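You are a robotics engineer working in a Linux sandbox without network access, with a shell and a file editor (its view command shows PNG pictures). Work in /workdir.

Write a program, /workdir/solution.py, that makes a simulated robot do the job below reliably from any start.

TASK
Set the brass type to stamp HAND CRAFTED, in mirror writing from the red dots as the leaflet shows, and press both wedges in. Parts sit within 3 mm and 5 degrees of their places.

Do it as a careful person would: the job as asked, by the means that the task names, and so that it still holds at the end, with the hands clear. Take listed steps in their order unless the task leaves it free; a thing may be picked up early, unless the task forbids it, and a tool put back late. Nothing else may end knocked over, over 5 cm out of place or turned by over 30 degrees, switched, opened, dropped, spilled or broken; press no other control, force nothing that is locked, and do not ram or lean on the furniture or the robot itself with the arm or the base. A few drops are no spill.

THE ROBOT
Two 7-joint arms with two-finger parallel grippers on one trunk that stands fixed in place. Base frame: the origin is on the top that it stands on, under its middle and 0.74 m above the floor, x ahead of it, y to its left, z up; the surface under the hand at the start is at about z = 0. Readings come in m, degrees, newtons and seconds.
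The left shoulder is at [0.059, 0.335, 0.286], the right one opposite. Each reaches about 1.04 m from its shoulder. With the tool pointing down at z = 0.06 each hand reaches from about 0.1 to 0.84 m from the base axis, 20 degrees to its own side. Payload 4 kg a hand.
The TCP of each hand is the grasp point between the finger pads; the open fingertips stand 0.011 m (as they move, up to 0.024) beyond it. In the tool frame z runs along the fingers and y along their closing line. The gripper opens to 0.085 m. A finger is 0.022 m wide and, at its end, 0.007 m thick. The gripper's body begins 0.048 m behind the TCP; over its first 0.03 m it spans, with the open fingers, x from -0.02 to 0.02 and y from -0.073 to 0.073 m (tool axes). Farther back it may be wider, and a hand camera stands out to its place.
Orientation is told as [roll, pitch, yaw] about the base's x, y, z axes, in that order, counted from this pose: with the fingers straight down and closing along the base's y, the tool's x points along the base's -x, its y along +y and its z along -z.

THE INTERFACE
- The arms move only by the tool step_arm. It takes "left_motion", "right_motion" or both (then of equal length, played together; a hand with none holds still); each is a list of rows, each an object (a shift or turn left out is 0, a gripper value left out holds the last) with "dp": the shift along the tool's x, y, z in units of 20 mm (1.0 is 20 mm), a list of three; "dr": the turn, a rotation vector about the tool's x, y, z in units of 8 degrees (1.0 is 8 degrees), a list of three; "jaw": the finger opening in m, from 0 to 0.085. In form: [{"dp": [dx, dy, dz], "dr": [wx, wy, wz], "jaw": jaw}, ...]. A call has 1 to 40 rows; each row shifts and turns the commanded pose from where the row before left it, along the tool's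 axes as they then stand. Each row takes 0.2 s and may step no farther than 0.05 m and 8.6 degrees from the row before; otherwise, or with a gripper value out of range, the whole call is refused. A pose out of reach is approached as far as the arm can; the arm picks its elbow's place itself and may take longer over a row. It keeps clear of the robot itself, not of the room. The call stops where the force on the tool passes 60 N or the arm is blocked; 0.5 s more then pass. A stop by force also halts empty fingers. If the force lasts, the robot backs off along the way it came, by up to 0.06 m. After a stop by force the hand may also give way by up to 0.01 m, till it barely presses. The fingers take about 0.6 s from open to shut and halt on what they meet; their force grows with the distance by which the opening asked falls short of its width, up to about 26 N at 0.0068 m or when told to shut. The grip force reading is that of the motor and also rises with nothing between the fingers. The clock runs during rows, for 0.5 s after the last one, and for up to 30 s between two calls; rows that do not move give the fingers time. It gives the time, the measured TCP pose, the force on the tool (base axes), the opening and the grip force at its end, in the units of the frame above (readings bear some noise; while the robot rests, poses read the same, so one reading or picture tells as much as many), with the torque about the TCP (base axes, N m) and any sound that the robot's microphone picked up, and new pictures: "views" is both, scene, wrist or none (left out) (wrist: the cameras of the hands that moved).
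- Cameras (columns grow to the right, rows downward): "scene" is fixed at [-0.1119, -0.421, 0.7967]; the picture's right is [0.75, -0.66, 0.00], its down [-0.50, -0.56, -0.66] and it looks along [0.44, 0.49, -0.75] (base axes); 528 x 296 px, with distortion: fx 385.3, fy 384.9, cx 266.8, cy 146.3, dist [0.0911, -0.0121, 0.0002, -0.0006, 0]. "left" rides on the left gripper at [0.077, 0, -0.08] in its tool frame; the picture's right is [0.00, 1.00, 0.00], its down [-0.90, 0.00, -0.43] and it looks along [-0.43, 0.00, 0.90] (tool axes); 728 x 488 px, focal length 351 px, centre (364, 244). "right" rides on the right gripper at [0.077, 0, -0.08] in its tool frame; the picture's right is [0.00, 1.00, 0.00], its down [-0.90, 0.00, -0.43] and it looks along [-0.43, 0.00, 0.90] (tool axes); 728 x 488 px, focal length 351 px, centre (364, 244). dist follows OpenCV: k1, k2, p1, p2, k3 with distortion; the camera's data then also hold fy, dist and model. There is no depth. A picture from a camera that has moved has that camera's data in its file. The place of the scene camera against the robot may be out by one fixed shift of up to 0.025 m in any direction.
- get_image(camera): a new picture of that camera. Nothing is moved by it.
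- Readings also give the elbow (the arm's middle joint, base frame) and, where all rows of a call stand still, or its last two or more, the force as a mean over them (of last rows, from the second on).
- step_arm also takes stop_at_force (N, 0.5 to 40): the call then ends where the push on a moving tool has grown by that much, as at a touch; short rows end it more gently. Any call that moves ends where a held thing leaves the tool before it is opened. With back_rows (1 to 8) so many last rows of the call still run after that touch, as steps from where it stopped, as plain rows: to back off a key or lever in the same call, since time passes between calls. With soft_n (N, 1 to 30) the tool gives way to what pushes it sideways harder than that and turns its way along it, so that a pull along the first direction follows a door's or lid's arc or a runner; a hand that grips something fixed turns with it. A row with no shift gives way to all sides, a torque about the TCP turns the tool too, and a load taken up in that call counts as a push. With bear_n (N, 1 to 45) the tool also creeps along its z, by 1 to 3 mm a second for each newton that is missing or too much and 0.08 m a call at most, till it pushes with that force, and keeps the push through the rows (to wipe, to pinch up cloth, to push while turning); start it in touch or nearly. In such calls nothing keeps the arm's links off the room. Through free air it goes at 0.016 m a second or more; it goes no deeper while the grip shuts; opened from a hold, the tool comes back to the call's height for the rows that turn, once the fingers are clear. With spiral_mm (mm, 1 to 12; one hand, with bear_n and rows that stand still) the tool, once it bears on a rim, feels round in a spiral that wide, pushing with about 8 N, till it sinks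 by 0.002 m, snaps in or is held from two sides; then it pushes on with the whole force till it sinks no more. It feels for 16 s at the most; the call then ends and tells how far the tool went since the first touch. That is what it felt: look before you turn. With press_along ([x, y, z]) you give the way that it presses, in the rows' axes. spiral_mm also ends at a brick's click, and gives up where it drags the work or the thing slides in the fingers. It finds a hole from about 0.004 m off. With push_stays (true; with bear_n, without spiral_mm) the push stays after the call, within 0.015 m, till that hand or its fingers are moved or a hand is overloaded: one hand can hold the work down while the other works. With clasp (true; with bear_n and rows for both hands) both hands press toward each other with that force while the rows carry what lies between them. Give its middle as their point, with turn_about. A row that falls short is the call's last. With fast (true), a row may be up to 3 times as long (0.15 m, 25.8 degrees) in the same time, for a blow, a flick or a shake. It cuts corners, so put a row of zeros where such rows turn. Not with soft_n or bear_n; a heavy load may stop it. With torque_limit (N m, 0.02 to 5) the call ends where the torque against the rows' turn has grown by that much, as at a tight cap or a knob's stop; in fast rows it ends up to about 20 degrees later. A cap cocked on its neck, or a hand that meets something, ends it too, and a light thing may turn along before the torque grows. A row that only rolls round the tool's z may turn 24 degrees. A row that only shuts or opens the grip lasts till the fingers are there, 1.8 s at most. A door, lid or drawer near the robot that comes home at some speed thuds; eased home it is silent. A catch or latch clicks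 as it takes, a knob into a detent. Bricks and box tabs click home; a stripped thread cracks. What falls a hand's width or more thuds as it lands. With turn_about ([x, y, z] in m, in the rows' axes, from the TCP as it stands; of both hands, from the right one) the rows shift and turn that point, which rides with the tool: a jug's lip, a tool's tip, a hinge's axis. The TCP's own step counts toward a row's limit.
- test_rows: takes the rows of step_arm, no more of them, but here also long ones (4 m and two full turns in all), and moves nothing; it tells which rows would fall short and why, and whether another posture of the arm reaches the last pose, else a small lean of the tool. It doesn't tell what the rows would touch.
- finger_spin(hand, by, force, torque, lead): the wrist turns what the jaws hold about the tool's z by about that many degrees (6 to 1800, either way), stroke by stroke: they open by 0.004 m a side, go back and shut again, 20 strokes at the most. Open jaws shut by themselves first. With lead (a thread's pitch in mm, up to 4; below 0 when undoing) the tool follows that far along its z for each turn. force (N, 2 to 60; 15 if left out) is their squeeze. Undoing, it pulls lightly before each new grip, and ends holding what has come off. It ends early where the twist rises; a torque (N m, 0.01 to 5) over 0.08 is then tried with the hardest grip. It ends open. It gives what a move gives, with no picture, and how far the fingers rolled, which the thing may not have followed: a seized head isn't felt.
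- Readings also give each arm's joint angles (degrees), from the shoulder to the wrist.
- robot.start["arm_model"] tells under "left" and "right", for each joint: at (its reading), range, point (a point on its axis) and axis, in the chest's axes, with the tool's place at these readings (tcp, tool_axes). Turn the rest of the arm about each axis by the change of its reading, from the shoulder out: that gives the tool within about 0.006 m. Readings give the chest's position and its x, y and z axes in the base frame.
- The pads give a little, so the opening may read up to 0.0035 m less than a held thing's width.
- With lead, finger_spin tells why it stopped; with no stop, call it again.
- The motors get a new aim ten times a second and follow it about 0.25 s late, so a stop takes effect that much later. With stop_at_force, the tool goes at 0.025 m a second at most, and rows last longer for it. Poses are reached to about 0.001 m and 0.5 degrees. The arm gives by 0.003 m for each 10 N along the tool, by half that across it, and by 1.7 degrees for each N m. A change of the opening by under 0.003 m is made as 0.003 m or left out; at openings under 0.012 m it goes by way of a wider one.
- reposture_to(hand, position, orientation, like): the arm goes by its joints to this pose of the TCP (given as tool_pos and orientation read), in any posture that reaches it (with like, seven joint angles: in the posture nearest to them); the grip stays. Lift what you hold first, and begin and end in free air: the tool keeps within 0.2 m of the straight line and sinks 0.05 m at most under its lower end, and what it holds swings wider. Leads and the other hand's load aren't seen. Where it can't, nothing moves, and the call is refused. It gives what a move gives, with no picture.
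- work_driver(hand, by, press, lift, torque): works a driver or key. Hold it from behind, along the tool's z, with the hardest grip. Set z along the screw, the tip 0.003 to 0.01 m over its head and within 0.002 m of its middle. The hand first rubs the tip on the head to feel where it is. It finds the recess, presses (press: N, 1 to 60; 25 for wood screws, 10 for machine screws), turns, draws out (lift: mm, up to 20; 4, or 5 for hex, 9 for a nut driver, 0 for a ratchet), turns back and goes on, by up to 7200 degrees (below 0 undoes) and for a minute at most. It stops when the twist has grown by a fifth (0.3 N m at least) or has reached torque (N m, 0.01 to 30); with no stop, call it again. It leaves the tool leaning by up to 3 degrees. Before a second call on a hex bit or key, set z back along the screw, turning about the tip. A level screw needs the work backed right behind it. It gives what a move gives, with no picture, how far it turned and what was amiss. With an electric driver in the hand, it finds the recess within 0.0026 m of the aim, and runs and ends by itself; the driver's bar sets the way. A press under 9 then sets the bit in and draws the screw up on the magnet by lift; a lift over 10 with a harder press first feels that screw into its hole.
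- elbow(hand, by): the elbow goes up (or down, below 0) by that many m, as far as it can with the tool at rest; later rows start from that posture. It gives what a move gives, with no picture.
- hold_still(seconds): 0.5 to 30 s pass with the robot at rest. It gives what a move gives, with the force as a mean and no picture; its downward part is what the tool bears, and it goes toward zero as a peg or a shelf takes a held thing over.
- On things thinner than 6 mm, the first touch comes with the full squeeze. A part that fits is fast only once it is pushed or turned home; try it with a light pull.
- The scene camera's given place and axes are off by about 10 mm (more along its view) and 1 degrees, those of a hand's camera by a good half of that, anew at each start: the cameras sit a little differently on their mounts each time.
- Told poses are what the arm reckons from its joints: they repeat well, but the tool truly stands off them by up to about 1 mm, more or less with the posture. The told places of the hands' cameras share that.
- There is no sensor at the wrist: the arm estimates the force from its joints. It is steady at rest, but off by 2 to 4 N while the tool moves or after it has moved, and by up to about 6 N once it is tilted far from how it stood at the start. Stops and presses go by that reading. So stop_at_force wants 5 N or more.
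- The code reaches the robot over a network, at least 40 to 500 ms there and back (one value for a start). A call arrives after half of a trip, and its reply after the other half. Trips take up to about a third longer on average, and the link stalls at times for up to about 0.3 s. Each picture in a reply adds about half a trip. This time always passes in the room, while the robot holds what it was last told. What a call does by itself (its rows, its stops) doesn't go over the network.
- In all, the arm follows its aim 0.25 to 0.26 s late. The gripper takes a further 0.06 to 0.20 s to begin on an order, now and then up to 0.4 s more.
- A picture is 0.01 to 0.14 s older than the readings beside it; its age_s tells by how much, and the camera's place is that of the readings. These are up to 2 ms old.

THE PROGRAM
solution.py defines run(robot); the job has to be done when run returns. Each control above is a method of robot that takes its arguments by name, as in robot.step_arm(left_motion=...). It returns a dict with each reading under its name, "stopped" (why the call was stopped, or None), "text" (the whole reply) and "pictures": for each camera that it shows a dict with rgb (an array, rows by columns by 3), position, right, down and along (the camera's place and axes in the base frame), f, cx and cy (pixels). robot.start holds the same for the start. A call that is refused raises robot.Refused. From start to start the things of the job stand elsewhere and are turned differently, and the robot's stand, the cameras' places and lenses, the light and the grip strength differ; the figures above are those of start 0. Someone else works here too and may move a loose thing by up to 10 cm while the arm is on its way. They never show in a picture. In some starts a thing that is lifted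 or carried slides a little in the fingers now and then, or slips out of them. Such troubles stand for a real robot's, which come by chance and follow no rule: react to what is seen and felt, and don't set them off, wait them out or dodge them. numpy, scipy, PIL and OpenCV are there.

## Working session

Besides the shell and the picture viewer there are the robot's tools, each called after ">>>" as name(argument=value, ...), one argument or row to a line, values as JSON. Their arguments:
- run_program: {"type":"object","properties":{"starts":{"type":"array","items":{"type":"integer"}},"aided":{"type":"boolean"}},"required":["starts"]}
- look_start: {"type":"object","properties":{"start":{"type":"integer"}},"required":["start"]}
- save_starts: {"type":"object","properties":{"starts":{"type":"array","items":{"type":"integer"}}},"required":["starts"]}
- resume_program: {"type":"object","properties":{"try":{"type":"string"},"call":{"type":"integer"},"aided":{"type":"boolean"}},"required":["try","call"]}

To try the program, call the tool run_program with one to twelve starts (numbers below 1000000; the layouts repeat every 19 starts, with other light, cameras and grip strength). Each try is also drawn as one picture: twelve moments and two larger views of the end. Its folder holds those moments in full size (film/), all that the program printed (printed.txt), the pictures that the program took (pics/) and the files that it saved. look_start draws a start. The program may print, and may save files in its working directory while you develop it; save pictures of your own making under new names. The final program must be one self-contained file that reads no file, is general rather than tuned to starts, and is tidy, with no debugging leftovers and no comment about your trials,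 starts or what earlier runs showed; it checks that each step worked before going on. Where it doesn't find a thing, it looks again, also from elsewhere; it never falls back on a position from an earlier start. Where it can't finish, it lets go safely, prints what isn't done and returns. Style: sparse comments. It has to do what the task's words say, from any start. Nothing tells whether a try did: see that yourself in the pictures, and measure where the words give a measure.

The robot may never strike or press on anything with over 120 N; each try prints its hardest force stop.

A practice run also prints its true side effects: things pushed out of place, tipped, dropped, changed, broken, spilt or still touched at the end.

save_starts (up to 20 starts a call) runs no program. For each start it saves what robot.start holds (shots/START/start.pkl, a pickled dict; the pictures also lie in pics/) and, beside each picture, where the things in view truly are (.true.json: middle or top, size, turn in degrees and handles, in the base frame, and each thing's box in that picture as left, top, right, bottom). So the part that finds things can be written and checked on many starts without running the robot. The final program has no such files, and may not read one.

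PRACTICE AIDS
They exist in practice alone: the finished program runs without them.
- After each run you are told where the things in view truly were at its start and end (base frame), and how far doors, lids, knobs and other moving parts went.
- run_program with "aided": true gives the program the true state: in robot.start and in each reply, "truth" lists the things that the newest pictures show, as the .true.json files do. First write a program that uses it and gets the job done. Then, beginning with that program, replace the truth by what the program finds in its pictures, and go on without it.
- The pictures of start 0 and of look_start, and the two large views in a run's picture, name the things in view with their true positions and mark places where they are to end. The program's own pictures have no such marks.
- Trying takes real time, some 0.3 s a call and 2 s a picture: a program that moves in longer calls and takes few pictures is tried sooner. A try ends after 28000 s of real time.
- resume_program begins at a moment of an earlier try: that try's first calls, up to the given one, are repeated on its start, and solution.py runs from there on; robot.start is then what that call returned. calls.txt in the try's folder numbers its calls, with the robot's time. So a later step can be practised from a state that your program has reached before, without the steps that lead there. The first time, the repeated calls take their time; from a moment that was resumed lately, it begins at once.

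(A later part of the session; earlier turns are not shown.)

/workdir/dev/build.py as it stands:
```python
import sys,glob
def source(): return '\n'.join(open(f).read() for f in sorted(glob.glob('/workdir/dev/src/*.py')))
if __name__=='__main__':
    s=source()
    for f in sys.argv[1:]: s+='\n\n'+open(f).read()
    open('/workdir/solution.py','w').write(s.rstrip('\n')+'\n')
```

```bash
cd /workdir; cat dev/src/40_view.py dev/src/45_finder.py dev/src/50_scene.py
```

```text
# ---------------------------------------------------------------- pictures

class View:
    """A picture of a hand camera with the pose that it was taken from."""

    def __init__(self, picture, arm):
        self.arm, self.tool, self.opening = arm, arm.pose, arm.opening
        self.focal, self.centre = picture['f'], np.array([picture['cx'], picture['cy']]) - 0.5
        self.rgb = cv2.GaussianBlur(np.asarray(picture['rgb'], np.float32), (0, 0), 0.6)
        self.grey, self.root = cv2.cvtColor(self.rgb, cv2.COLOR_RGB2GRAY), np.sqrt(self.rgb + 4)
        self.size = np.array(self.rgb.shape[1::-1])
        self.mount(arm.mount)

    def mount(self, mount):
        self.camera = self.tool @ mount
        self.eye, self.to_camera = self.camera[:3, 3], inverse(self.camera)
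        self.fingers = self.hidden = self.cover([carry(self.tool, corners(*box)) for box in finger_boxes(self.opening)], 2)

    def balance(self, white):
        red, green, blue = (self.rgb * white.mean() / white).transpose(2, 0, 1)
        self.warmth = (red - blue) / (red + blue + 10)
        self.redness = (red - green) / (red + green + 10)

    def project(self, points):
        seen = carry(self.to_camera, points)
        return seen[..., :2] / np.maximum(seen[..., 2:], 5) * self.focal + self.centre

    def on_level(self, pixels, z):
        flat = (np.asarray(pixels, float) - self.centre) / self.focal
        rays = np.concatenate([flat, np.ones_like(flat[..., :1])], -1) @ self.camera[:3, :3].T
        return self.eye + rays * (z - self.eye[2]) / np.minimum(rays[..., 2:], -0.05)

    def scale(self, point):
        return self.focal / max(carry(self.to_camera, point)[2], 5)

    def slant(self, point):
        """Tangent of the angle from the vertical at which a point is seen."""
        if carry(self.to_camera, point)[2] < 20:
            return np.inf
        return np.linalg.norm((self.eye - point)[:2]) / max(self.eye[2] - point[2], 1)

    def gap(self, a, b):
        return np.linalg.norm(self.on_level(self.project(a), b[2]) - b)

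    def sample(self, image, pixels):
        grid = np.asarray(pixels, np.float32).reshape(-1, pixels.shape[-2], 2)
        values = cv2.remap(image, grid, None, cv2.INTER_LINEAR, borderMode=cv2.BORDER_REPLICATE)
        return values.reshape(pixels.shape[:-1] + image.shape[2:])

    def cover(self, bodies, margin):
        """Mask of the pixels that these convex bodies take up."""
        mask = np.zeros(self.rgb.shape[:2], np.uint8)
        for points in bodies:
            fill_hull(mask, self.project(points), 1)
        return cv2.dilate(mask, np.ones((2 * margin + 1,) * 2, np.uint8)) > 0

    def shows(self, pixels):
        spots = np.round(pixels).astype(int)
        inside = ((spots >= 1) & (spots < self.size - 1)).all(-1)
        spots = np.clip(spots, 0, self.size - 1)
        return inside & ~self.hidden[spots[..., 1], spots[..., 0]]

    def trace(self, pose, edges, reach, spacing=11, rising=False):
        """Looks for the picture's edges beside the model's: model points, their pixels, normals, tries."""
        ends = self.project(carry(pose, edges))
        runs = ends[:, 1] - ends[:, 0]
        lengths = np.linalg.norm(runs, axis=1)
        counts = np.where(lengths > 7, np.clip(np.round(lengths / spacing), 1, 20), 0).astype(int)
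        owner = np.repeat(np.arange(len(edges)), counts)
        parts = ((np.arange(len(owner)) - (np.cumsum(counts) - counts)[owner] + 0.5) / counts[owner])[:, None]
        points = edges[owner, 0] * (1 - parts) + edges[owner, 1] * parts
        along = runs[owner] / lengths[owner, None]
        normals = along[:, ::-1] * (-1, 1)
        middles = self.project(carry(pose, points))
        offsets = np.arange(-reach - 2, reach + 2.1, 0.5)
        grid = (middles[:, None, None] + offsets[:, None, None] * normals[:, None, None]
                + np.linspace(-0.3, 0.3, 5)[:, None] * spacing * along[:, None, None])
        keep = self.shows(grid[:, np.abs(offsets) <= 1.5]).all((1, 2))
        if not keep.any():
            return points[keep], middles[keep], normals[keep], 0
        points, middles, normals, grid = points[keep], middles[keep], normals[keep], grid[keep]
        profile = self.sample(self.root, grid).mean(2)
        change = profile[:, 2:] - profile[:, :-2]
        slope = np.maximum(change.sum(2), 0) / np.sqrt(3) if rising else np.linalg.norm(change, axis=2)
        offsets = offsets[1:-1]
        peak = (slope[:, 1:-1] >= slope[:, 2:]) & (slope[:, 1:-1] >= slope[:, :-2])
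        best = 1 + (slope[:, 1:-1] * peak * np.exp(-0.5 * (offsets[1:-1] / reach) ** 2)).argmax(1)
        before, top, after = (slope[np.arange(len(best)), best + k] for k in (-1, 0, 1))
        found = (top > 0.2) & (top >= before) & (top >= after)
        offset = offsets[best] + 0.25 * (after - before) / np.maximum(2 * top - before - after, 1e-6)
        return points[found], (middles + offset[:, None] * normals)[found], normals[found], len(found)


def fill_hull(mask, pixels, value):
    hull = cv2.convexHull(np.round(np.clip(pixels, -3000, 3000) * 8).astype(np.int32))
    cv2.fillConvexPoly(mask, hull, value, shift=3)


def fit_edges(tracer, pose, spread, reaches, axes=np.eye(4)):
    """Moves a pose until the model's edges lie on the pictures'. Returns it and the share that do."""
    start, back = inverse(axes) @ pose, axes
    step = np.zeros(6)
    for reach in reaches:
        marks = tracer(back @ nudged(start, step), reach)
        tries = sum(mark[-1] for mark in marks)
        if sum(len(mark[1]) for mark in marks) < 5:
            return pose, 0.0

        def misses(x):
            trial = back @ nudged(start, x)
            return np.concatenate([((view.project(carry(trial, points)) - pixels) * normals).sum(1)
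                                   for view, points, pixels, normals, _ in marks])

        step = adjust(misses, spread, start=step)
    return back @ nudged(start, step), np.sum(np.exp(-misses(step) ** 2)) / tries


def holder_tracer(view):
    def tracer(pose, reach):
        marks = [(view, *view.trace(pose, RIMS, reach, rising=True))]
        if reach <= 3:
            marks.append((view, *view.trace(pose, HOLDER.seen_edges(carry(inverse(pose), view.eye)), reach)))
        return marks
    return tracer


def red_dots(view):
    red, green, blue = view.rgb.transpose(2, 0, 1)
    mask = (red > 1.9 * green + 5) & (red > 1.9 * blue + 5)
    count, _, stats, middles = cv2.connectedComponentsWithStats(mask.astype(np.uint8))
    dots = []
    for area, middle in zip(stats[1:, cv2.CC_STAT_AREA], middles[1:]):
        place = view.on_level(middle, HOLDER_TOP)
        if 5 < area / view.scale(place) ** 2 < 40:
            dots.append(place)
    return dots


def find_holder(view):
    """The holder's pose from its two dots and its slots, or None."""
    best, best_share = None, 0.6
    for a, b in itertools.permutations(red_dots(view), 2):
        if abs(np.linalg.norm(a - b) / (ROW_Y[0] - ROW_Y[1]) - 1) < 0.15:
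            axes = turn(Z * (heading(a - b) - 90))
            pose = frame((a + b) / 2 - axes @ DOTS.mean(0), axes)
            pose, share = fit_edges(holder_tracer(view), pose, (5, 5, 6, 1, 1, 3), (7, 5, 3, 2))
            if share > best_share and view.shows(view.project(carry(pose, RIMS.mean(1)))).mean() > 0.6:
                best, best_share = pose, share
    return best


def calibrate(sightings, holder):
    """The camera's true mount and the holder's pose, from the holder as seen from several sides."""
    marks = HOLDER.points[HOLDER.points[:, 2] == 0] * 0.7
    holder = frame(np.r_[holder[:2, 3], HOLDER_TOP], turn(Z * heading(holder[:, 0])))

    def misses(x):
        mount, true = nudged(CAMERA_MOUNT, x[:6]), carry(nudged(holder, x[6:]), marks)
        return np.ravel([carry(tool @ mount @ seen, marks) - true for tool, seen in sightings])

    x = adjust(misses, (8, 8, 12, 1, 1, 1, 20, 20, 0, 0, 0, 5), rounds=8)
    return nudged(CAMERA_MOUNT, x[:6]), nudged(holder, x[6:]), np.abs(misses(x)).mean()

# ---------------------------------------------------------------- finding parts

def match_glyph(view, letter, pose, spread=(2, 2, 0, 0, 0, 30), axes=np.eye(4)):
    """Moves a block until its glyph lies on the picture's. Returns the pose and how alike they are."""
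    face = lattice(WIDTHS[letter] / 2, DEPTH / 2, 0.5).reshape(-1, 3) + Z * GLYPH_Z
    rays = face - carry(inverse(pose), view.eye)
    behind = face - rays * RELIEF / np.minimum(rays[:, 2:], -1)
    face = face[(np.abs(behind[:, :2]) < BODIES[letter].half[:2] - 0.7).all(1) | (glyph_at(letter, face) > 0.7)]
    shown = view.shows(view.project(carry(pose, face)))
    if shown.mean() < 0.85:
        return pose, 0.0
    face, start = face[shown], inverse(axes) @ pose
    wanted = standard(glyph_at(letter, face))

    def misses(x):
        seen = view.sample(view.grey, view.project(carry(axes @ nudged(start, x), face)))
        return 10 * (standard(seen) - wanted)

    step = adjust(misses, spread, noise=1.0, rounds=6, probe=0.25)
    return axes @ nudged(start, step), 1 - np.sum(misses(step) ** 2) / 200


def body_tracer(views, body):
    def tracer(pose, reach):
        return [(view, *view.trace(pose, body.seen_edges(carry(inverse(pose), view.eye)), reach, 4))
                for view in views]
    return tracer


def square_up(view, part):
    """Diamond and O look alike from several sides, so their blocks' outlines have to tell."""
    turns = (0, 90) if part.kind == '*' else range(0, 180, 20)
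    fits = [fit_edges(body_tracer([view], part.body), part.pose @ frame(axes=turn(Z * angle)),
                      (0.4, 0.4, 0, 0, 0, 6), (3, 2)) for angle in turns]
    part.pose = max(fits, key=lambda fit: fit[1])[0]


def read_glyphs(view, pixels, level):
    """The upright blocks whose faces lie among these pixels."""
    spots = view.on_level(pixels, level + HEIGHT / 2 + GLYPH_Z)
    low, high = spots.min(0), spots.max(0)
    grid = lattice(*((high - low)[:2] / 2 + 11), 1) + (low + high) / 2
    patch = view.sample(view.grey, view.project(grid))
    region = np.zeros(patch.shape, np.uint8)
    fill_hull(region, (spots - grid[0, 0])[:, :2], 1)
    cells = np.argwhere(cv2.erode(region, np.ones((3, 3), np.uint8)))[:, ::-1]
    around = cells[:, None] + DISC[:, :2].astype(int)
    seen = patch[around[..., 1], around[..., 0]]
    alike = seen @ STENCILS / np.sqrt(np.maximum(seen ** 2 @ FACES - (seen @ FACES) ** 2 / FACES.sum(0), 1e4))
    found = []
    while len(cells) and alike.max() > 0.6:
        near = np.linalg.norm(cells - cells[alike.max(1).argmax()], axis=1)
        local = np.where(near[:, None] < 3.5, alike, 0)
        best, tried, fits = local.max(0), [], []
        for k in np.argsort(-best):
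            if len(tried) == 5 or best[k] < best.max() - 0.15:
                break
            (letter, yaw), cell = POSED[k], cells[local[:, k].argmax()]
            if not any(letter == other and abs(wrap(yaw - angle)) < 35 for other, angle in tried):
                tried.append(POSED[k])
                pose = frame(grid[cell[1], cell[0]] - Z * GLYPH_Z, turn(Z * yaw))
                fits.append((letter, *match_glyph(view, letter, pose)))
        letter, pose, fit = max(fits, key=lambda trial: trial[2])
        if fit > 0.91:
            found.append(Part(letter, BODIES[letter], pose, fit, view.scale(pose[:3, 3])))
            if letter in '*O':
                square_up(view, found[-1])
        keep = near > (10 if fit > 0.91 else 4)
        cells, alike = cells[keep], alike[keep]
    return found


COMPASS = np.stack([np.cos(np.arange(32) * np.pi / 16), np.sin(np.arange(32) * np.pi / 16)], 1)
SHAPES = {WEDGE: [(BODIES[WEDGE], rest) for rest in (ON_SIDE, ON_FRONT, UPRIGHT, INVERTED)],
          BRASS: [(BODIES[letter], rest) for letter in 'EC*' for rest in (ON_SIDE, ON_FRONT, INVERTED)]}


def resting(body, axes, place, level):
    return frame(np.r_[place[:2], level + np.abs(axes[2]) @ body.half], axes)


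def match_outline(view, pixels, others, level, kind):
    """The wedge or fallen block that best fills these pixels, and by how much it misses."""
    reach = pixels @ COMPASS.T
    beyond = pixels[reach.argmax(0)] + 3 * COMPASS
    whole = view.shows(beyond) & (view.sample(others, beyond) < 0.1)
    middle = view.on_level(pixels.mean(0), level + 8)
    if whole.mean() < 0.6:
        return Part(kind, BODIES['*'], resting(BODIES['*'], ON_FRONT, middle, level), 0, 0), np.inf
    ways, reach = COMPASS[whole], reach.max(0)[whole]
    solver, trials = np.linalg.pinv(ways), []
    for (body, rest), yaw in itertools.product(SHAPES[kind], range(0, 180, 10)):
        pose = resting(body, turn(Z * yaw) @ rest, middle, level)
        miss = reach - (view.project(carry(pose, body.points)) @ ways.T).max(0)
        shift = solver @ miss
        miss = (miss - ways @ shift) / view.scale(middle)
        place = view.on_level(view.project(pose[:3, 3]) + shift, pose[2, 3])
        trials.append((miss.std() + 0.4 * abs(miss.mean()), body, frame(place, pose[:3, :3])))
    miss, body, pose = min(trials, key=lambda trial: trial[0])
    return Part(kind, body, pose, 0, view.scale(middle) * whole.mean() * (miss < 1.3)), miss


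def pale_end(view, body, pose):
    """Evidence that the type face is where this pose has it: it is paler than the brass of the sides."""
    eye, votes = carry(inverse(pose), view.eye), []
    for axis, sign in itertools.product(range(3), (-1, 1)):
        normal = np.eye(3)[axis] * sign
        if normal @ eye > 0.3 * np.linalg.norm(eye) and abs(pose[2, :3] @ normal) < 0.5:
            spots = np.roll(lattice(3, 3, 1.5).reshape(-1, 3), axis + 1, 1) + normal * body.half
            pixels = view.project(carry(pose, spots))
            if view.shows(pixels).all():
                paleness = np.clip((0.4 - view.sample(view.warmth, pixels).mean()) / 0.1, -1, 1)
                votes.append(paleness if normal[2] > 0 else -max(paleness, 0))
    return sum(votes)


def study(views, part, level):
    """How a wedge or a fallen block lies, from its edges in several pictures. Returns it with its lead."""
    flat = part.pose[:3, np.abs(part.pose[2, :3]).argmin()]
    trials = []
    for (body, rest), quarter in itertools.product(SHAPES[part.kind], range(4)):
        pose = resting(body, turn(Z * (heading(flat) + 90 * quarter)) @ rest, part.place, level)
        pose[:3, 3] = views[-1].on_level(views[-1].project(part.place), pose[2, 3])
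        pose, fit = fit_edges(body_tracer(views, body), pose, (2, 2, 0, 0, 0, 12), (6, 4, 2))
        if part.kind == BRASS:
            fit += 0.2 * np.mean([pale_end(view, body, pose) for view in views])
        trials.append(Part(part.kind, body, pose, fit, part.detail))
    best = max(trials, key=lambda trial: trial.fit)
    return best, best.fit - max(trial.fit for trial in trials if trial.pose[:3, 2] @ best.pose[:3, 2] < 0.7)


def blobs(mask):
    mask = cv2.morphologyEx(mask.astype(np.uint8), cv2.MORPH_OPEN, np.ones((3, 3), np.uint8))
    count, labels = cv2.connectedComponents(mask)
    return [np.argwhere(labels == label)[:, ::-1] for label in range(1, count)]


def marked(view, pixels):
    mask = np.zeros(view.grey.shape, np.float32)
    mask[pixels[:, 1], pixels[:, 0]] = 1
    return mask
# ---------------------------------------------------------------- what lies where

# Until the holder has been seen, wall and shelf are taken to be as near as they can be.
TIGHTEST_STAND = (280, 115, HOLDER_TOP)


class Scene:
    def __init__(self):
        self.parts, self.rows, self.whites = [], ([], []), {}
        self.centre_on(frame(TIGHTEST_STAND, turn(Z * -90)))

    def centre_on(self, holder):
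        self.holder, self.board = holder, frame(np.r_[holder[:2, 3], BOARD_TOP], turn(Z * -90))

    @property
    def fixed(self):
        return self.rows[0] + self.rows[1]

    def furniture(self):
        """Leaflet, walls, shelf, the things beside the board, and the robot's own camera mast."""
        room = frame(self.board[:3, 3] * (1, 1, 0))
        return [solid((0, -450, 0), (200, 450, 330), 12, room @ frame((152, 0, 0), turn(Y * 35))),
                solid((420, -2000, 0), (900, 2000, 2000), 25, room),
                solid((-2000, -900, 0), (2000, -610, 2000), 25, room),
                solid((65, -2000, 655), (900, 2000, 2000), 30, room),
                solid((-200, 410, 0), (900, 2000, 45), 10, room),
                solid((0, 0, 0), (0, 0, 60), 60), solid((-110, -26, 90), (72, 26, 130), 10),
                solid((-25, -18, 0), (20, 18, 1000), 15)]

    def ground(self, margin, ignore=None):
        return [solid((-2000, -2000, -100), (2000, 2000, 0), margin),
                solid(*BOARD.points[[0, 6]], margin, self.board), solid(*HOLDER.points[[0, 6]], margin, self.holder)
                ] + [(part.pose, part.half, margin + 0.5) for part in self.parts + self.fixed if part is not ignore]

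    def level(self, place):
        """Height of what a part at this place rests on."""
        x, y, _ = np.abs(carry(inverse(self.holder), place))
        if x < HOLDER.half[0] and y < HOLDER.half[1]:
            return HOLDER_TOP - SLOT_DEPTH * (x < SLOT_LENGTH / 2 and abs(y - ROW_Y[0]) < 3)
        return BOARD_TOP * (np.abs(carry(inverse(self.board), place)[:2]) < BOARD.half[:2]).all()

    def levels(self, view, pixel):
        found = [z for z in (HOLDER_TOP, HOLDER_TOP - SLOT_DEPTH, BOARD_TOP, 0)
                 if self.level(view.on_level(pixel, z + 9)) == z]
        return found or [0]

    def fit_board(self, views):
        def tracer(pose, reach):
            return [(view, *view.trace(pose, edges, reach, rising=True)) for view in views
                    for edges in [BOARD_RIM[[view.slant(spot) < 1.5 for spot in carry(pose, BOARD_RIM.mean(1))]]]]

        fits = [fit_edges(tracer, self.board, (15, 15, 0, 0, 0, 2), reaches) for reaches in ((5, 3), (24, 12, 6, 3))]
        self.board = max(fits, key=lambda fit: fit[1])[0]

    def prepare(self, view, held=()):
        """Takes out the colour cast and hides what is known already."""
        if view.arm not in self.whites:
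            pixels = view.project(carry(self.board, lattice(*BOARD.half[:2] - 20, 10).reshape(-1, 3)))
            self.whites[view.arm] = np.median(view.sample(view.rgb, pixels[view.shows(pixels)]), 0)
        view.balance(self.whites[view.arm])
        view.hidden = view.fingers | view.cover([part.hull() for part in self.fixed + list(held)], 4)

    def on_bench(self, view, pixels):
        """Whether a patch of brass or wood colour lies on the board or on the green top, and fits a few parts."""
        place = view.on_level(pixels.mean(0), BOARD_TOP)
        if not 30 < len(pixels) / view.scale(place) ** 2 < 3000 or view.slant(place) > 1.5:
            return False
        if self.level(place):
            return True
        ring = pixels[(pixels @ COMPASS.T).argmax(0)] + 5 * view.scale(place) * COMPASS
        return np.sum(view.shows(ring) & (view.sample(view.redness, ring) < -0.06)) > 0.4 * view.shows(ring).sum()

    def detect(self, view):
        """The parts in a picture, and the mask of all that looks like one."""
        found, warm = [], np.zeros(view.grey.shape, bool)
        for pixels in blobs((cv2.blur(view.warmth, (3, 3)) > 0.11) & ~view.hidden):
            if self.on_bench(view, pixels):
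                warm[pixels[:, 1], pixels[:, 0]] = True
                found += max((read_glyphs(view, pixels, level) for level in self.levels(view, pixels.mean(0))),
                             key=lambda parts: sum(part.fit for part in parts))
        dots = [carry(self.holder, dot + corners((-3, -3, 0), (3, 3, 0))) for dot in DOTS]
        taken = view.cover([part.hull() for part in found] + dots, 4) | self.board_sides(view) & (view.warmth < 0.45)
        wood = cv2.blur(view.redness - 0.43 * view.warmth, (5, 5)) > 0
        for kind, mask in ((WEDGE, wood), (BRASS, ~wood)):
            for pixels in blobs(warm & mask & ~taken):
                warmth = view.warmth[pixels[:, 1], pixels[:, 0]]
                others = (taken | warm) * (1 - marked(view, pixels))
                found += self.loose(view, pixels[warmth >= 0.55 * np.median(warmth)], others, kind)
        return found, warm

    def board_sides(self, view):
        eye = carry(inverse(self.board), view.eye)
        strips = [carry(self.board, np.r_[ends, ends - Z * BOARD_TOP]) for ends in BOARD_RIM
                  if np.cross(eye - ends[0], ends[1] - ends[0])[2] > 0]
        return view.cover([strip for strip in strips if max(map(view.slant, strip)) < 3], 3)

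    def loose(self, view, pixels, others, kind):
        area = len(pixels) / view.scale(view.on_level(pixels.mean(0), BOARD_TOP)) ** 2 if len(pixels) else 0
        if area < 90:
            return []
        part, miss, level = min(((*match_outline(view, pixels, others, level, kind), level)
                                 for level in self.levels(view, pixels.mean(0))), key=lambda trial: trial[1])
        if miss > 1.3 and area > 650:
            spread = pixels - pixels.mean(0)
            first = spread @ np.linalg.svd(spread, full_matrices=False)[2][0] > 0
            return [part for half in (first, ~first)
                    for part in self.loose(view, pixels[half], others + marked(view, pixels[~half]), kind)]
        return [study([view], part, level)[0] if part.detail else part]

    def observe(self, view, held=()):
        """Brings the list of loose parts up to date with a new picture, and returns what that shows."""
        self.prepare(view, held)
        found, warm = self.detect(view)
        fresh = found[:]
        for old in self.parts[:]:
            near = [new for new in fresh if view.gap(new.place, old.place) < 11]
            if near and max(new.worth() for new in near) < 0.7 * old.worth():
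                fresh = [new for new in fresh if new not in near]
            elif near or view.shows(view.project(old.hull())).all() and view.slant(old.place) < 1.2 \
                    and not view.sample(warm * np.float32(1), view.project(old.place + DISC / 2)).mean() > 0.5:
                self.parts.remove(old)
        known = [part for part in self.parts + fresh if part.detail]
        self.parts = [part for part in self.parts + fresh
                      if part.detail or all(np.linalg.norm(part.place - other.place) > 22 for other in known)]
        return found
```

```bash
cd /workdir; cat dev/off.py dev/mont.py; ls runs; ls start0/pics
```

```text
# offline helpers
import sys,pickle,glob,time,types,json
sys.path.insert(0,'/workdir/dev')
from build import source
from mont import mont
exec(compile(source(),'sol','exec'))
np.set_printoptions(suppress=True,linewidth=220,precision=2)
class FakeRobot: 
    def __init__(s,n=0): s.start=pickle.load(open(f'/workdir/shots/{n%19}/start.pkl','rb'))
def make_arms(n=0):
    r=FakeRobot(n); return {h:Arm(r,h) for h in('left','right')}
def view_of(e,arms):
    a=arms[e['hand']]; a.read(e['read']); return View(e['pic'],a)
def big(view,k=3,gain=None):
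    im=view.rgb[...,::-1]; g=gain or 200/np.percentile(im,90)
    return cv2.resize(np.clip(im*g,0,255).astype(np.uint8),None,fx=k,fy=k,interpolation=cv2.INTER_CUBIC)
def draw(im,view,segs,k=3,col=(0,255,0)):
    for a,b in view.project(segs): cv2.line(im,tuple(((a+.5)*k*16-8).astype(int).tolist()),tuple(((b+.5)*k*16-8).astype(int).tolist()),col,1,cv2.LINE_AA,4)
def load(d):
    D=pickle.load(open(d+'/log.pkl','rb'))
    for e in D['log']: e['pic']['rgb']=cv2.imdecode(e['pic']['png'],1)
    arms=make_arms()
    for h,m in D.get('mounts',{}).items(): arms[h].mount=m
    return D,arms
def last_run(): return sorted(glob.glob('/workdir/runs/*'))[-1]
import sys, cv2, numpy as np
def mont(files, cols, scale=1.0):
    ims=[cv2.imread(f) if isinstance(f,str) else f for f in files]
    ims=[cv2.resize(i,None,fx=scale,fy=scale,interpolation=cv2.INTER_AREA if scale<1 else cv2.INTER_CUBIC) for i in ims]
    h=max(i.shape[0] for i in ims); w=max(i.shape[1] for i in ims)
    rows=(len(ims)+cols-1)//cols
    out=np.zeros((rows*h,cols*w,3),np.uint8)
    for k,i in enumerate(ims):
        r,c=divmod(k,cols); out[r*h:r*h+i.shape[0],c*w:c*w+i.shape[1]]=i
    return out
if __name__=='__main__':
    cv2.imwrite(sys.argv[1],mont(sys.argv[4:],int(sys.argv[2]),float(sys.argv[3])))
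002_start0
003_start0
004_start0
005_start0
006_start8
007_start0
007_start1
007_start12
007_start13
007_start17
007_start2
007_start3
007_start5
007_start6
007_start9
008_start0
009_start0
000_left.json
000_left.png
000_right.json
000_right.png
000_scene.json
000_scene.png
```

View /workdir/start0/pics/000_scene.png

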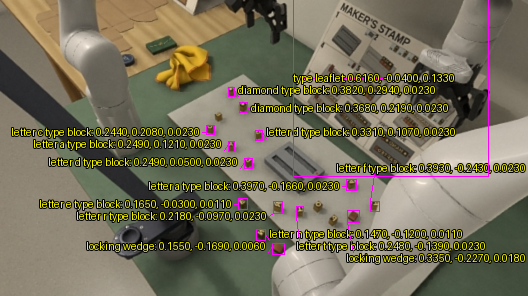

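>>> run_program(
  starts=[0],
  aided=true,
)

```text
start 0: the program crashed; ended at 532 s after 295 calls; force stops 0; side effects: none; picture: runs/010_start0/film.png
truly, at the start (base frame, m): diamond type block middle [0.368, 0.219, 0.023], turned 14.0 degrees; letter h type block middle [0.402, -0.299, 0.023], turned 125.0 degrees; letter a type block middle [0.249, 0.121, 0.023], turned -37.0 degrees; letter n type block middle [0.147, -0.12, 0.011], turned 15.0 degrees; letter d type block middle [0.331, 0.107, 0.023], turned -108.0 degrees; diamond type block middle [0.382, 0.294, 0.023], turned 57.0 degrees; letter c type block middle [0.244, 0.208, 0.023], turned -143.0 degrees; letter r type block middle [0.218, -0.097, 0.023], turned 29.0 degrees; letter a type block middle [0.397, -0.166, 0.023], turned 79.0 degrees; letter f type block middle [0.393, -0.243, 0.023], turned -130.0 degrees; letter t type block middle [0.248, -0.139, 0.023], turned 146.0 degrees; letter e type block middle [0.165, -0.03, 0.011], turned 175.0 degrees; letter d type block middle [0.249, 0.05, 0.023], turned -86.0 degrees; locking wedge middle [0.335, -0.227, 0.018], turned -170.0 degrees; locking wedge middle [0.155, -0.169, 0.006], turned -73.0 degrees; type leaflet middle [0.616, -0.04, 0.133], turned -92.0 degrees
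truly, at the end (base frame, m): diamond type block middle [0.352, -0.078, 0.034], turned -90.0 degrees; letter h type block middle [0.352, -0.062, 0.034], turned 90.0 degrees; letter a type block middle [0.249, 0.121, 0.023], turned -37.0 degrees; letter n type block middle [0.352, -0.035, 0.034], turned 90.0 degrees; letter d type block middle [0.331, 0.107, 0.023], turned -108.0 degrees; diamond type block middle [0.352, -0.006, 0.034], turned 90.0 degrees; letter c type block middle [0.244, 0.208, 0.023], turned -143.0 degrees; letter r type block middle [0.218, -0.097, 0.023], turned 29.0 degrees; letter a type block middle [0.352, -0.048, 0.034], turned -90.0 degrees; letter f type block middle [0.393, -0.243, 0.023], turned -130.0 degrees; letter t type block middle [0.248, -0.139, 0.023], turned 146.0 degrees; letter e type block middle [0.165, -0.03, 0.011], turned 175.0 degrees; letter d type block middle [0.352, -0.022, 0.034], turned -90.0 degrees; locking wedge middle [0.35, -0.155, 0.018], turned -177.0 degrees; locking wedge middle [0.155, -0.169, 0.006], turned -73.0 degrees; letter o type block middle [0.29, -0.158, 0.023], turned -90.0 degrees
Traceback (most recent call last):
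  File "solution.py", line 1330, in run
    job.fetch(WEDGE,0); job.insert(0)
    ~~~~~~~~~^^^^^^^^^
  File "solution.py", line 1240, in fetch
    raise Trouble('no %s could be made ready' % kind)
<run_path>.Trouble: no wedge could be made ready
```

View /workdir/runs/010_start0/film.png

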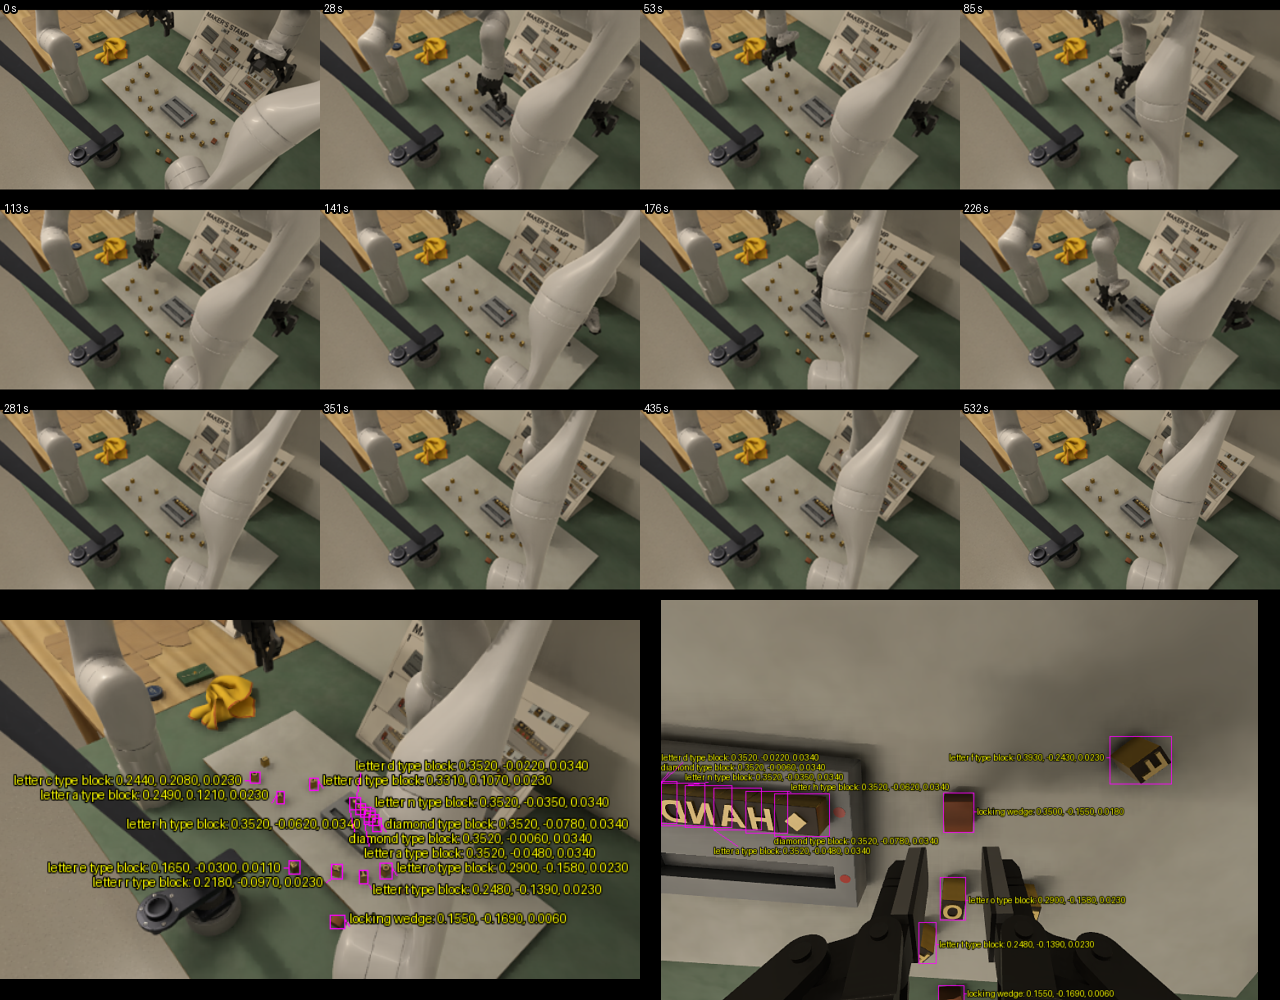

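```bash
cd /workdir/runs/010_start0; ls; cat dbg.txt; tail -n 70 trace.txt | cut -c1-150
```

```text
calls.txt
dbg.txt
film
film.png
log.pkl
pics
printed.txt
solution.py
trace.txt
parts [('D', array([331., 107.,  23.]), np.float64(1.7)), ('A', array([249., 121.,  23.]), np.float64(1.6)), ('C', array([244., 209.,  23.]), np.float64(1.7)), ('*', array([368., 219.,  23.]), np.float64(1.6)), ('B', array([290., 232.,  23.]), np.float64(1.6)), ('*', array([382., 294.,  23.]), np.float64(1.4)), ('D', array([249.,  49.,  23.]), np.float64(1.7)), ('E', array([165., -31.,  11.]), np.float64(1.7)), ('R', array([218., -98.,  23.]), np.float64(1.6)), ('N', array([ 147., -121.,   11.]), np.float64(1.4)), ('T', array([ 248., -139.,   23.]), np.float64(1.8)), ('O', array([ 290., -159.,   23.]), np.float64(1.7)), ('A', array([ 397., -166.,   23.]), np.float64(1.7)), ('P', array([ 290., -206.,   23.]), np.float64(1.6)), ('wedge', array([ 154., -170.,    6.]), np.float64(1.2)), ('wedge', array([ 335., -228.,   18.]), np.float64(1.5)), ('F', array([ 392., -243.,   23.]), np.float64(1.8)), ('H', array([ 402., -299.,   23.]), np.float64(1.6))]
113.5 * held left 16.1
grip [-2.2  0.2  2.4] [-0.  -1.5  0. ] 0.7491171902270852
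holder [0.8 1.5 0. ] [ 0.   0.  -0.1]
down -0.045626465380287584 [-0.3 -0.2  1.5] None [-0.6  0.3  1.7]
slid [ 2.   0.1 -0. ] [-0.5  5.9  2.8]
set * 0.9888855 [43.3 22.   2. ] [ 0.2 -0.1  0. ] [0.  0.  0.4]
142.5 H held right 16.1
grip [-1.4  0.1  1.5] [ 0.  -2.5  0. ] 0.7592783434522886
holder [-0.9 -0.6  0. ] [0.  0.  0.3]
down -0.44562646538027195 [ 0.2 -0.2  1.1] None [ 1.3 -0.2  5.4]
slid [ 1.3  0.1 -0.4] [1.4 6.8 3. ]
set H 0.9638657 [27.1 22.   2. ] [-0.  -0.1  0. ] [0. 0. 0.]
167.1 A held right 16.1
grip [-1.8  0.   1.4] [ 0. -2. -0.] 0.5736055336000798
holder [ 0.1 -0.2  0. ] [ 0.   0.  -0.1]
down -0.34562646538028474 [-0.   0.4  1.2] None [-0.1  0.2  4.5]
slid [ 4.  -0.1 -0.4] [-0.1  4.1  3.5]
set A 0.9725617 [12.9 22.7  2. ] [-0.6  0.5  0. ] [0.  0.  0.8]
204.1 N held left 16.1
grip [-1.  -0.1  0.2] [-0. -0. -0.] 0.6675871221916545
holder [0.6 0.9 0. ] [ 0.   0.  -0.1]
down -0.1456264653802819 [-0.1 -0.1  1.4] None [-1.  -0.7  3.2]
slid [2.6 0.1 0.2] [-1.6  4.7  3.3]
set N 0.97636396 [ 0.2 22.4  2. ] [0.8 0.3 0. ] [ 0.   0.  -0.1]
227.9 D held left 16.1
grip [-1.2 -0.   1.8] [ 0.   0.6 -0. ] 0.723895464774744
holder [ 0.2 -0.1  0. ] [0.  0.  0.1]
down 0.2543735346197238 [0. 0. 0.] stopped in row 2 (left hand): the force on the tool changed by as much as was asked; the commanded pose now lies on the row's line, as far along as the tool got [-0.8 -2.4 -0.7]
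slid [ 1.3 -0.2  0.3] [-1.1  4.2  1.8]
set D 0.97600937 [-12.8  22.3   2. ] [0.1 0.1 0. ] [ 0.   0.  -0.1]
252.2 * held left 16.1
grip [-2.7  0.1  3.8] [-0.  -2.1  0. ] 0.8553367880884685
holder [0. 0. 0.] [ 0.  0. -0.]
down 0.3543735346197181 [0.  0.4 1.9] None [-1.5 -0.1  4.4]
slid [1.  0.1 0.5] [-1.1  7.9  7.1]
set * 0.98819 [-29.4  22.3   2. ] [-0.2  0.1  0. ] [ 0.   0.  -0.2]
226 417.7 step r [ 349.7 -155.4   89.2] [  -0.1   -0.1 -172. ] q [ 30  25  -2 124   1  31 -24] o 16.1 F [ 1.8 -0.3  0.3]  
227 418.6 step r [ 349.7 -155.7   59.4] [   0.    -0.1 -172. ] q [ 30  29  -1 126   1  25 -24] o 16.1 F [ 0.9 -0.2  1.9]  
228 420.3 step r [ 350.1 -155.5   38.8] [  -0.1   -0.1 -172. ] q [ 30  32  -1 126   2  21 -24] o 16.1 F [ 1.3 -1.3  3.3]  
229 421.3 step r [ 350.3 -155.5   37.5] [  -0.1   -0.1 -172. ] q [ 30  33  -1 126   2  21 -24] o 23.1 F [ 1.6 -0.8  1.6]  
230 422.4 step r [ 349.7 -155.8   88.6] [  -0.1   -0.1 -172. ] q [ 29  25  -2 124   1  31 -24] o 22.7 F [ 1.9 -0.2 -0.9]  
231 425.4 repo r [ 351.6 -159.5   90.3] [  0.  -14.9 112.9] q [ 17  26   1 125 -28  34 -59] o 22.7 F [ 1.6 -0.7 -0.1]  
232 426.4 step r [ 351.6 -159.5   90.4] [  0.  -14.9 112.9] q [ 17  26   1 125 -28  34 -59] o 39.9 F [ 1.1 -0.7 -0.1]  
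233 427.2 step r [ 351.6 -159.5   90.3] [  0.  -14.9 112.9] q [ 17  26   1 125 -28  34 -59] o 39.9 F [ 1.3 -0.6  0.1]  
234 431.1 repo r [ 350.3 -155.1   89.6] [   0.    -0.2 -172.5] q [ 30  25  -2 124   1  31 -24] o 39.9 F [ 1.1 -0.3  1.3]  
235 432.1 step r [ 350.3 -155.1   89.6] [   0.    -0.2 -172.5] q [ 30  25  -2 124   1  31 -24] o 28.0 F [ 1.2 -0.2  1.5]  
236 434.9 step r [ 350.2 -155.1   39.4] [   0.    -0.2 -172.5] q [ 30  32  -1 126   1  22 -25] o 28.0 F [ 1.9 -0.1  1.7]  
237 435.9 step r [ 350.2 -155.1   39.3] [   0.    -0.2 -172.5] q [ 30  32  -1 126   1  22 -25] o 16.1 F [1.9 0.  1.6]  
238 437.1 step r [ 350.2 -154.9   89.4] [   0.    -0.2 -172.5] q [ 30  25  -2 124   1  31 -24] o 16.1 F [ 2.4 -0.2 -0.3]  
239 438.5 step r [ 350.1 -155.    89.4] [   0.    -0.2 -172.5] q [ 30  25  -2 124   1  31 -24] o 16.1 F [ 2.4 -0.2 -0.2]  
240 439.6 step r [ 349.7 -155.4   59.4] [   0.    -0.2 -172.5] q [ 30  29  -1 126   1  25 -24] o 16.1 F [2.3 0.5 0.9]  
241 441.3 step r [ 350.2 -155.1   39.2] [   0.    -0.2 -172.5] q [ 30  32  -1 126   1  22 -24] o 16.1 F [ 1.4 -0.6  4.9]  
242 442.7 step r [ 350.2 -155.2   39.1] [   0.    -0.2 -172.5] q [ 30  32  -1 126   1  22 -24] o 22.7 F [ 2.1 -0.4  0.6]  
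243 443.9 step r [ 350.1 -155.5   88. ] [  -0.1    0.1 -172. ] q [ 30  25  -2 124   1  31 -24] o 22.7 F [ 1.5 -0.3 -0.3]  
244 446.9 repo r [ 351.6 -159.4   92.2] [  0.1 -15.2 112.6] q [ 17  26   0 125 -28  34 -60] o 22.7 F [ 0.2 -0.4  0.3]  
245 447.9 step r [ 351.5 -159.2   92.4] [  0.1 -15.2 112.6] q [ 17  26   0 125 -28  34 -60] o 39.9 F [ 0.2 -0.5  0.2]  
246 448.6 step r [ 351.5 -159.2   92.3] [  0.1 -15.2 112.6] q [ 17  26   0 125 -28  34 -60] o 39.9 F [ 0.3 -0.4  0.2]  
247 452.9 repo r [ 350.3 -154.5   89.2] [   0.    -0.2 -172.5] q [ 30  25  -2 124   1  31 -25] o 39.9 F [ 0.8 -0.3 -0.1]  
248 453.9 step r [ 350.2 -154.8   89.1] [   0.    -0.2 -172.6] q [ 30  25  -2 124   1  31 -25] o 28.0 F [ 0.9 -0.2 -0.2]  
249 456.7 step r [ 350.3 -154.7   39.3] [   0.    -0.2 -172.6] q [ 30  32  -1 126   2  22 -25] o 28.0 F [ 2.5 -0.5  1.4]  
250 457.9 step r [ 350.3 -154.7   39.4] [   0.    -0.2 -172.6] q [ 30  32  -1 126   2  22 -25] o 16.1 F [ 2.5 -0.5  1.5]  
251 459.1 step r [ 349.9 -154.7   89.8] [   0.    -0.2 -172.6] q [ 30  25  -2 124   1  32 -25] o 16.1 F [ 0.9 -0.5  0.7]  
252 460.5 step r [ 349.9 -154.7   89.5] [   0.    -0.2 -172.6] q [ 30  25  -2 124   1  31 -25] o 16.1 F [ 0.9 -0.5  0.7]  
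253 461.7 step r [ 349.3 -155.4   58.9] [   0.    -0.2 -172.6] q [ 30  29  -1 126   1  25 -25] o 16.1 F [ 1.9 -0.4  1.5]  
254 463.4 step r [ 349.9 -155.3   39.2] [   0.    -0.2 -172.6] q [ 30  32  -1 126   2  22 -25] o 16.1 F [ 2.1 -0.8  6.5]  
255 464.8 step r [ 349.8 -155.4   39.1] [   0.    -0.2 -172.6] q [ 30  32  -1 126   2  22 -25] o 23.1 F [ 2.4 -0.4  2.2]  
256 465.9 step r [ 350.1 -155.2   88.4] [  -0.1    0.2 -173.1] q [ 30  25  -1 124   1  31 -25] o 22.7 F [ 1.7  0.2 -0.2]  
257 469.0 repo r [ 351.3 -159.2   92. ] [  0.  -14.9 112.3] q [ 17  26   0 125 -28  34 -61] o 22.7 F [ 1.3 -1.  -0.1]  
258 470.2 step r [ 351.2 -159.1   91.9] [  0.  -14.9 112.3] q [ 17  26   0 125 -28  34 -61] o 39.9 F [ 1.4 -0.9 -0.1]  
259 471.0 step r [ 351.2 -159.1   92. ] [  0.  -14.9 112.3] q [ 17  26   0 125 -28  34 -61] o 39.9 F [ 1.4 -1.  -0.1]  
260 475.2 repo r [ 349.5 -154.7   89. ] [  -0.1   -0.3 -173.2] q [ 30  25   0 124   0  31 -24] o 39.9 F [ 1.3 -0.6  0. ]  
261 476.2 step r [ 349.5 -154.7   89. ] [  -0.1   -0.3 -173.2] q [ 30  25   0 124   0  31 -24] o 28.0 F [ 1.3 -0.8  0. ]  
262 479.0 step r [ 349.7 -154.7   39.2] [  -0.1   -0.3 -173.2] q [ 30  32   0 126   0  22 -24] o 28.0 F [ 2.  -0.3  1.1]  
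263 480.2 step r [ 349.7 -154.6   39.3] [   0.3    0.  -173.2] q [ 31  32   0 126   0  21 -25] o 16.1 F [ 1.9 -0.4  1.1]  
264 481.3 step r [ 349.6 -154.5   89. ] [   0.3    0.  -173.2] q [ 32  25   0 124   0  31 -25] o 16.1 F [ 1.5 -1.6  0.7]  
265 482.8 step r [ 350.3 -155.2   89. ] [   0.3    0.  -173.2] q [ 31  25   0 124   0  31 -25] o 16.1 F [ 1.3 -1.3  0.8]  
266 484.0 step r [ 350.1 -155.6   59.3] [   0.3    0.1 -173.2] q [ 31  29   0 126   0  25 -24] o 16.1 F [ 0.5 -1.3  1.1]  
267 485.6 step r [ 350.  -155.9   39.1] [   0.3    0.  -173.2] q [ 31  32   0 126   0  22 -24] o 16.1 F [ 0.8 -1.5  5.8]  
268 487.0 step r [ 349.9 -156.    39. ] [   0.3    0.  -173.2] q [ 31  32   0 126   0  21 -24] o 22.7 F [ 1.5 -0.5  0.8]  
269 488.2 step r [ 349.7 -154.9   88. ] [  -0.4    0.1 -173.2] q [ 30  25  -1 124   0  30 -24] o 22.7 F [ 1.2  0.2 -0.2]  
270 491.2 repo r [ 351.7 -160.4   91.8] [  0.  -15.1 111.6] q [ 16  26   0 125 -28  34 -61] o 22.7 F [1.3 0.1 0.3]  
271 492.2 step r [ 351.7 -160.3   91.7] [  0.  -15.1 111.7] q [ 16  26   0 125 -28  34 -61] o 39.9 F [1.3 0.3 0.3]  
272 493.0 step r [ 351.7 -160.3   91.7] [  0.  -15.1 111.7] q [ 16  26   0 125 -28  34 -61] o 39.9 F [1.4 0.2 0.2]  
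273 497.3 repo r [ 349.9 -155.1   89.5] [   0.2   -0.1 -173.2] q [ 30  25  -2 124   2  31 -26] o 39.9 F [ 1.  -0.8  0.2]  
274 498.3 step r [ 349.9 -155.2   89.4] [   0.2   -0.1 -173.2] q [ 30  25  -2 124   2  31 -26] o 28.0 F [ 1.  -0.8  0.3]  
275 501.0 step r [ 349.9 -155.5   39.3] [   0.2   -0.1 -173.2] q [ 30  32  -1 126   2  22 -26] o 28.0 F [2.1 1.2 1.4]  
276 502.0 step r [ 349.9 -155.5   39.2] [   0.2   -0.1 -173.2] q [ 30  32  -1 126   2  22 -26] o 16.1 F [2.1 1.2 1.3]  
277 503.2 step r [ 349.7 -155.2   89.6] [   0.2   -0.1 -173.2] q [ 30  25  -2 124   1  31 -26] o 16.1 F [1.8 0.4 0.9]  
278 504.6 step r [ 349.6 -155.2   89.3] [   0.2   -0.1 -173.2] q [ 30  25  -2 124   1  31 -26] o 16.1 F [1.7 0.4 0.7]  
279 505.8 step r [ 350.  -155.2   59.2] [   0.2   -0.1 -173.2] q [ 30  29  -1 126   2  25 -26] o 16.1 F [ 2.1 -0.3  1.7]  
280 507.4 step r [ 350.1 -155.1   39.1] [   0.2   -0.1 -173.2] q [ 30  32  -1 126   2  22 -26] o 16.1 F [ 0.6 -0.9  6.5]  
281 508.8 step r [ 350.1 -155.1   39. ] [   0.2   -0.1 -173.2] q [ 30  32  -1 126   2  22 -26] o 22.7 F [ 1.2 -0.6  2.4]  
282 510.0 step r [ 349.9 -155.6   88.6] [  -0.1    0.2 -173.2] q [ 30  25  -2 124   1  31 -25] o 23.1 F [ 1.2 -0.7 -0.2]  
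283 513.0 repo r [ 352.1 -159.5   91.8] [  0.1 -15.2 111.8] q [ 17  26   1 125 -28  34 -60] o 22.7 F [ 1.1 -0.4  0.3]  
284 514.2 step r [ 351.4 -158.7   91.9] [  0.1 -15.2 111.9] q [ 17  26   1 125 -28  34 -60] o 39.9 F [ 1.4 -0.6  0.4]  
285 515.0 step r [ 351.4 -158.7   91.8] [  0.1 -15.2 111.9] q [ 17  26   1 125 -28  34 -60] o 39.9 F [ 1.4 -0.6  0.5]  
286 519.2 repo r [ 350.1 -154.6   88.9] [   0.1   -0.2 -173.5] q [ 31  25   0 124   0  31 -24] o 39.9 F [ 1.5 -0.1  0.2]  
287 520.3 step r [ 350.1 -154.4   88.9] [   0.1   -0.2 -173.5] q [ 31  25   0 124   0  31 -25] o 28.0 F [ 1.7 -0.2  0.3]  
288 523.1 step r [ 350.3 -154.7   39.3] [   0.1   -0.3 -173.5] q [ 31  32   0 126   0  22 -24] o 28.0 F [ 0.4 -0.4  1.9]  
289 524.1 step r [ 350.3 -154.6   39.4] [   0.1   -0.2 -173.5] q [ 31  32   0 126   0  22 -24] o 16.1 F [ 0.5 -0.3  2.1]  
290 525.3 step r [ 350.1 -154.5   89.7] [   0.    -0.1 -173.5] q [ 31  25   0 124   0  31 -25] o 16.1 F [1.8 0.1 0.9]  
291 526.9 step r [ 350.  -155.    89.4] [   0.     0.  -173.5] q [ 31  25   0 124   0  31 -24] o 16.1 F [ 1.4 -0.2  0.5]  
292 527.8 step r [ 349.9 -155.4   59.7] [   0.    -0.1 -173.6] q [ 31  29   0 126   0  25 -24] o 16.1 F [ 0.5 -0.1  1. ]  
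293 529.5 step r [ 349.6 -156.    39.3] [   0.    -0.1 -173.5] q [ 31  32   0 126   0  21 -24] o 16.1 F [ 0.1 -0.9  7.4]  
294 530.8 step r [ 349.6 -156.    39.2] [   0.    -0.1 -173.5] q [ 31  32   0 126   0  21 -24] o 23.1 F [ 1.  -0.2  2.2]  
295 532.0 step r [ 350.1 -154.3   87.9] [   0.     0.  -173.5] q [ 31  25   0 124   0  31 -25] o 23.1 F [ 1.3 -1.2 -0.5]  
```

```bash
cd /workdir; ls runs/00[2-5]*/pics | head -60; ls dev/*.png pics | head
```

```text
runs/002_start0/pics:
000_left.json
000_left.png
000_right.json
000_right.png
000_scene.json
000_scene.png
003_left.json
003_left.png
006_left.json
006_left.png
008_left.json
008_left.png
010_left.json
010_left.png
013_left.json
013_left.png
015_left.json
015_left.png
019_left.json
019_left.png
021_left.json
021_left.png
023_left.json
023_left.png
025_left.json
025_left.png
028_left.json
028_left.png
031_right.json
031_right.png
034_right.json
034_right.png
036_right.json
036_right.png
039_right.json
039_right.png

runs/003_start0/pics:
000_left.json
000_left.png
000_right.json
000_right.png
000_scene.json
000_scene.png

runs/004_start0/pics:
000_left.json
000_left.png
000_right.json
000_right.png
000_scene.json
000_scene.png
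005_left.json
005_left.png
008_left.json
008_left.png
012_left.json
012_left.png
015_left.json
dev/m.png
dev/m2.png

pics:
```

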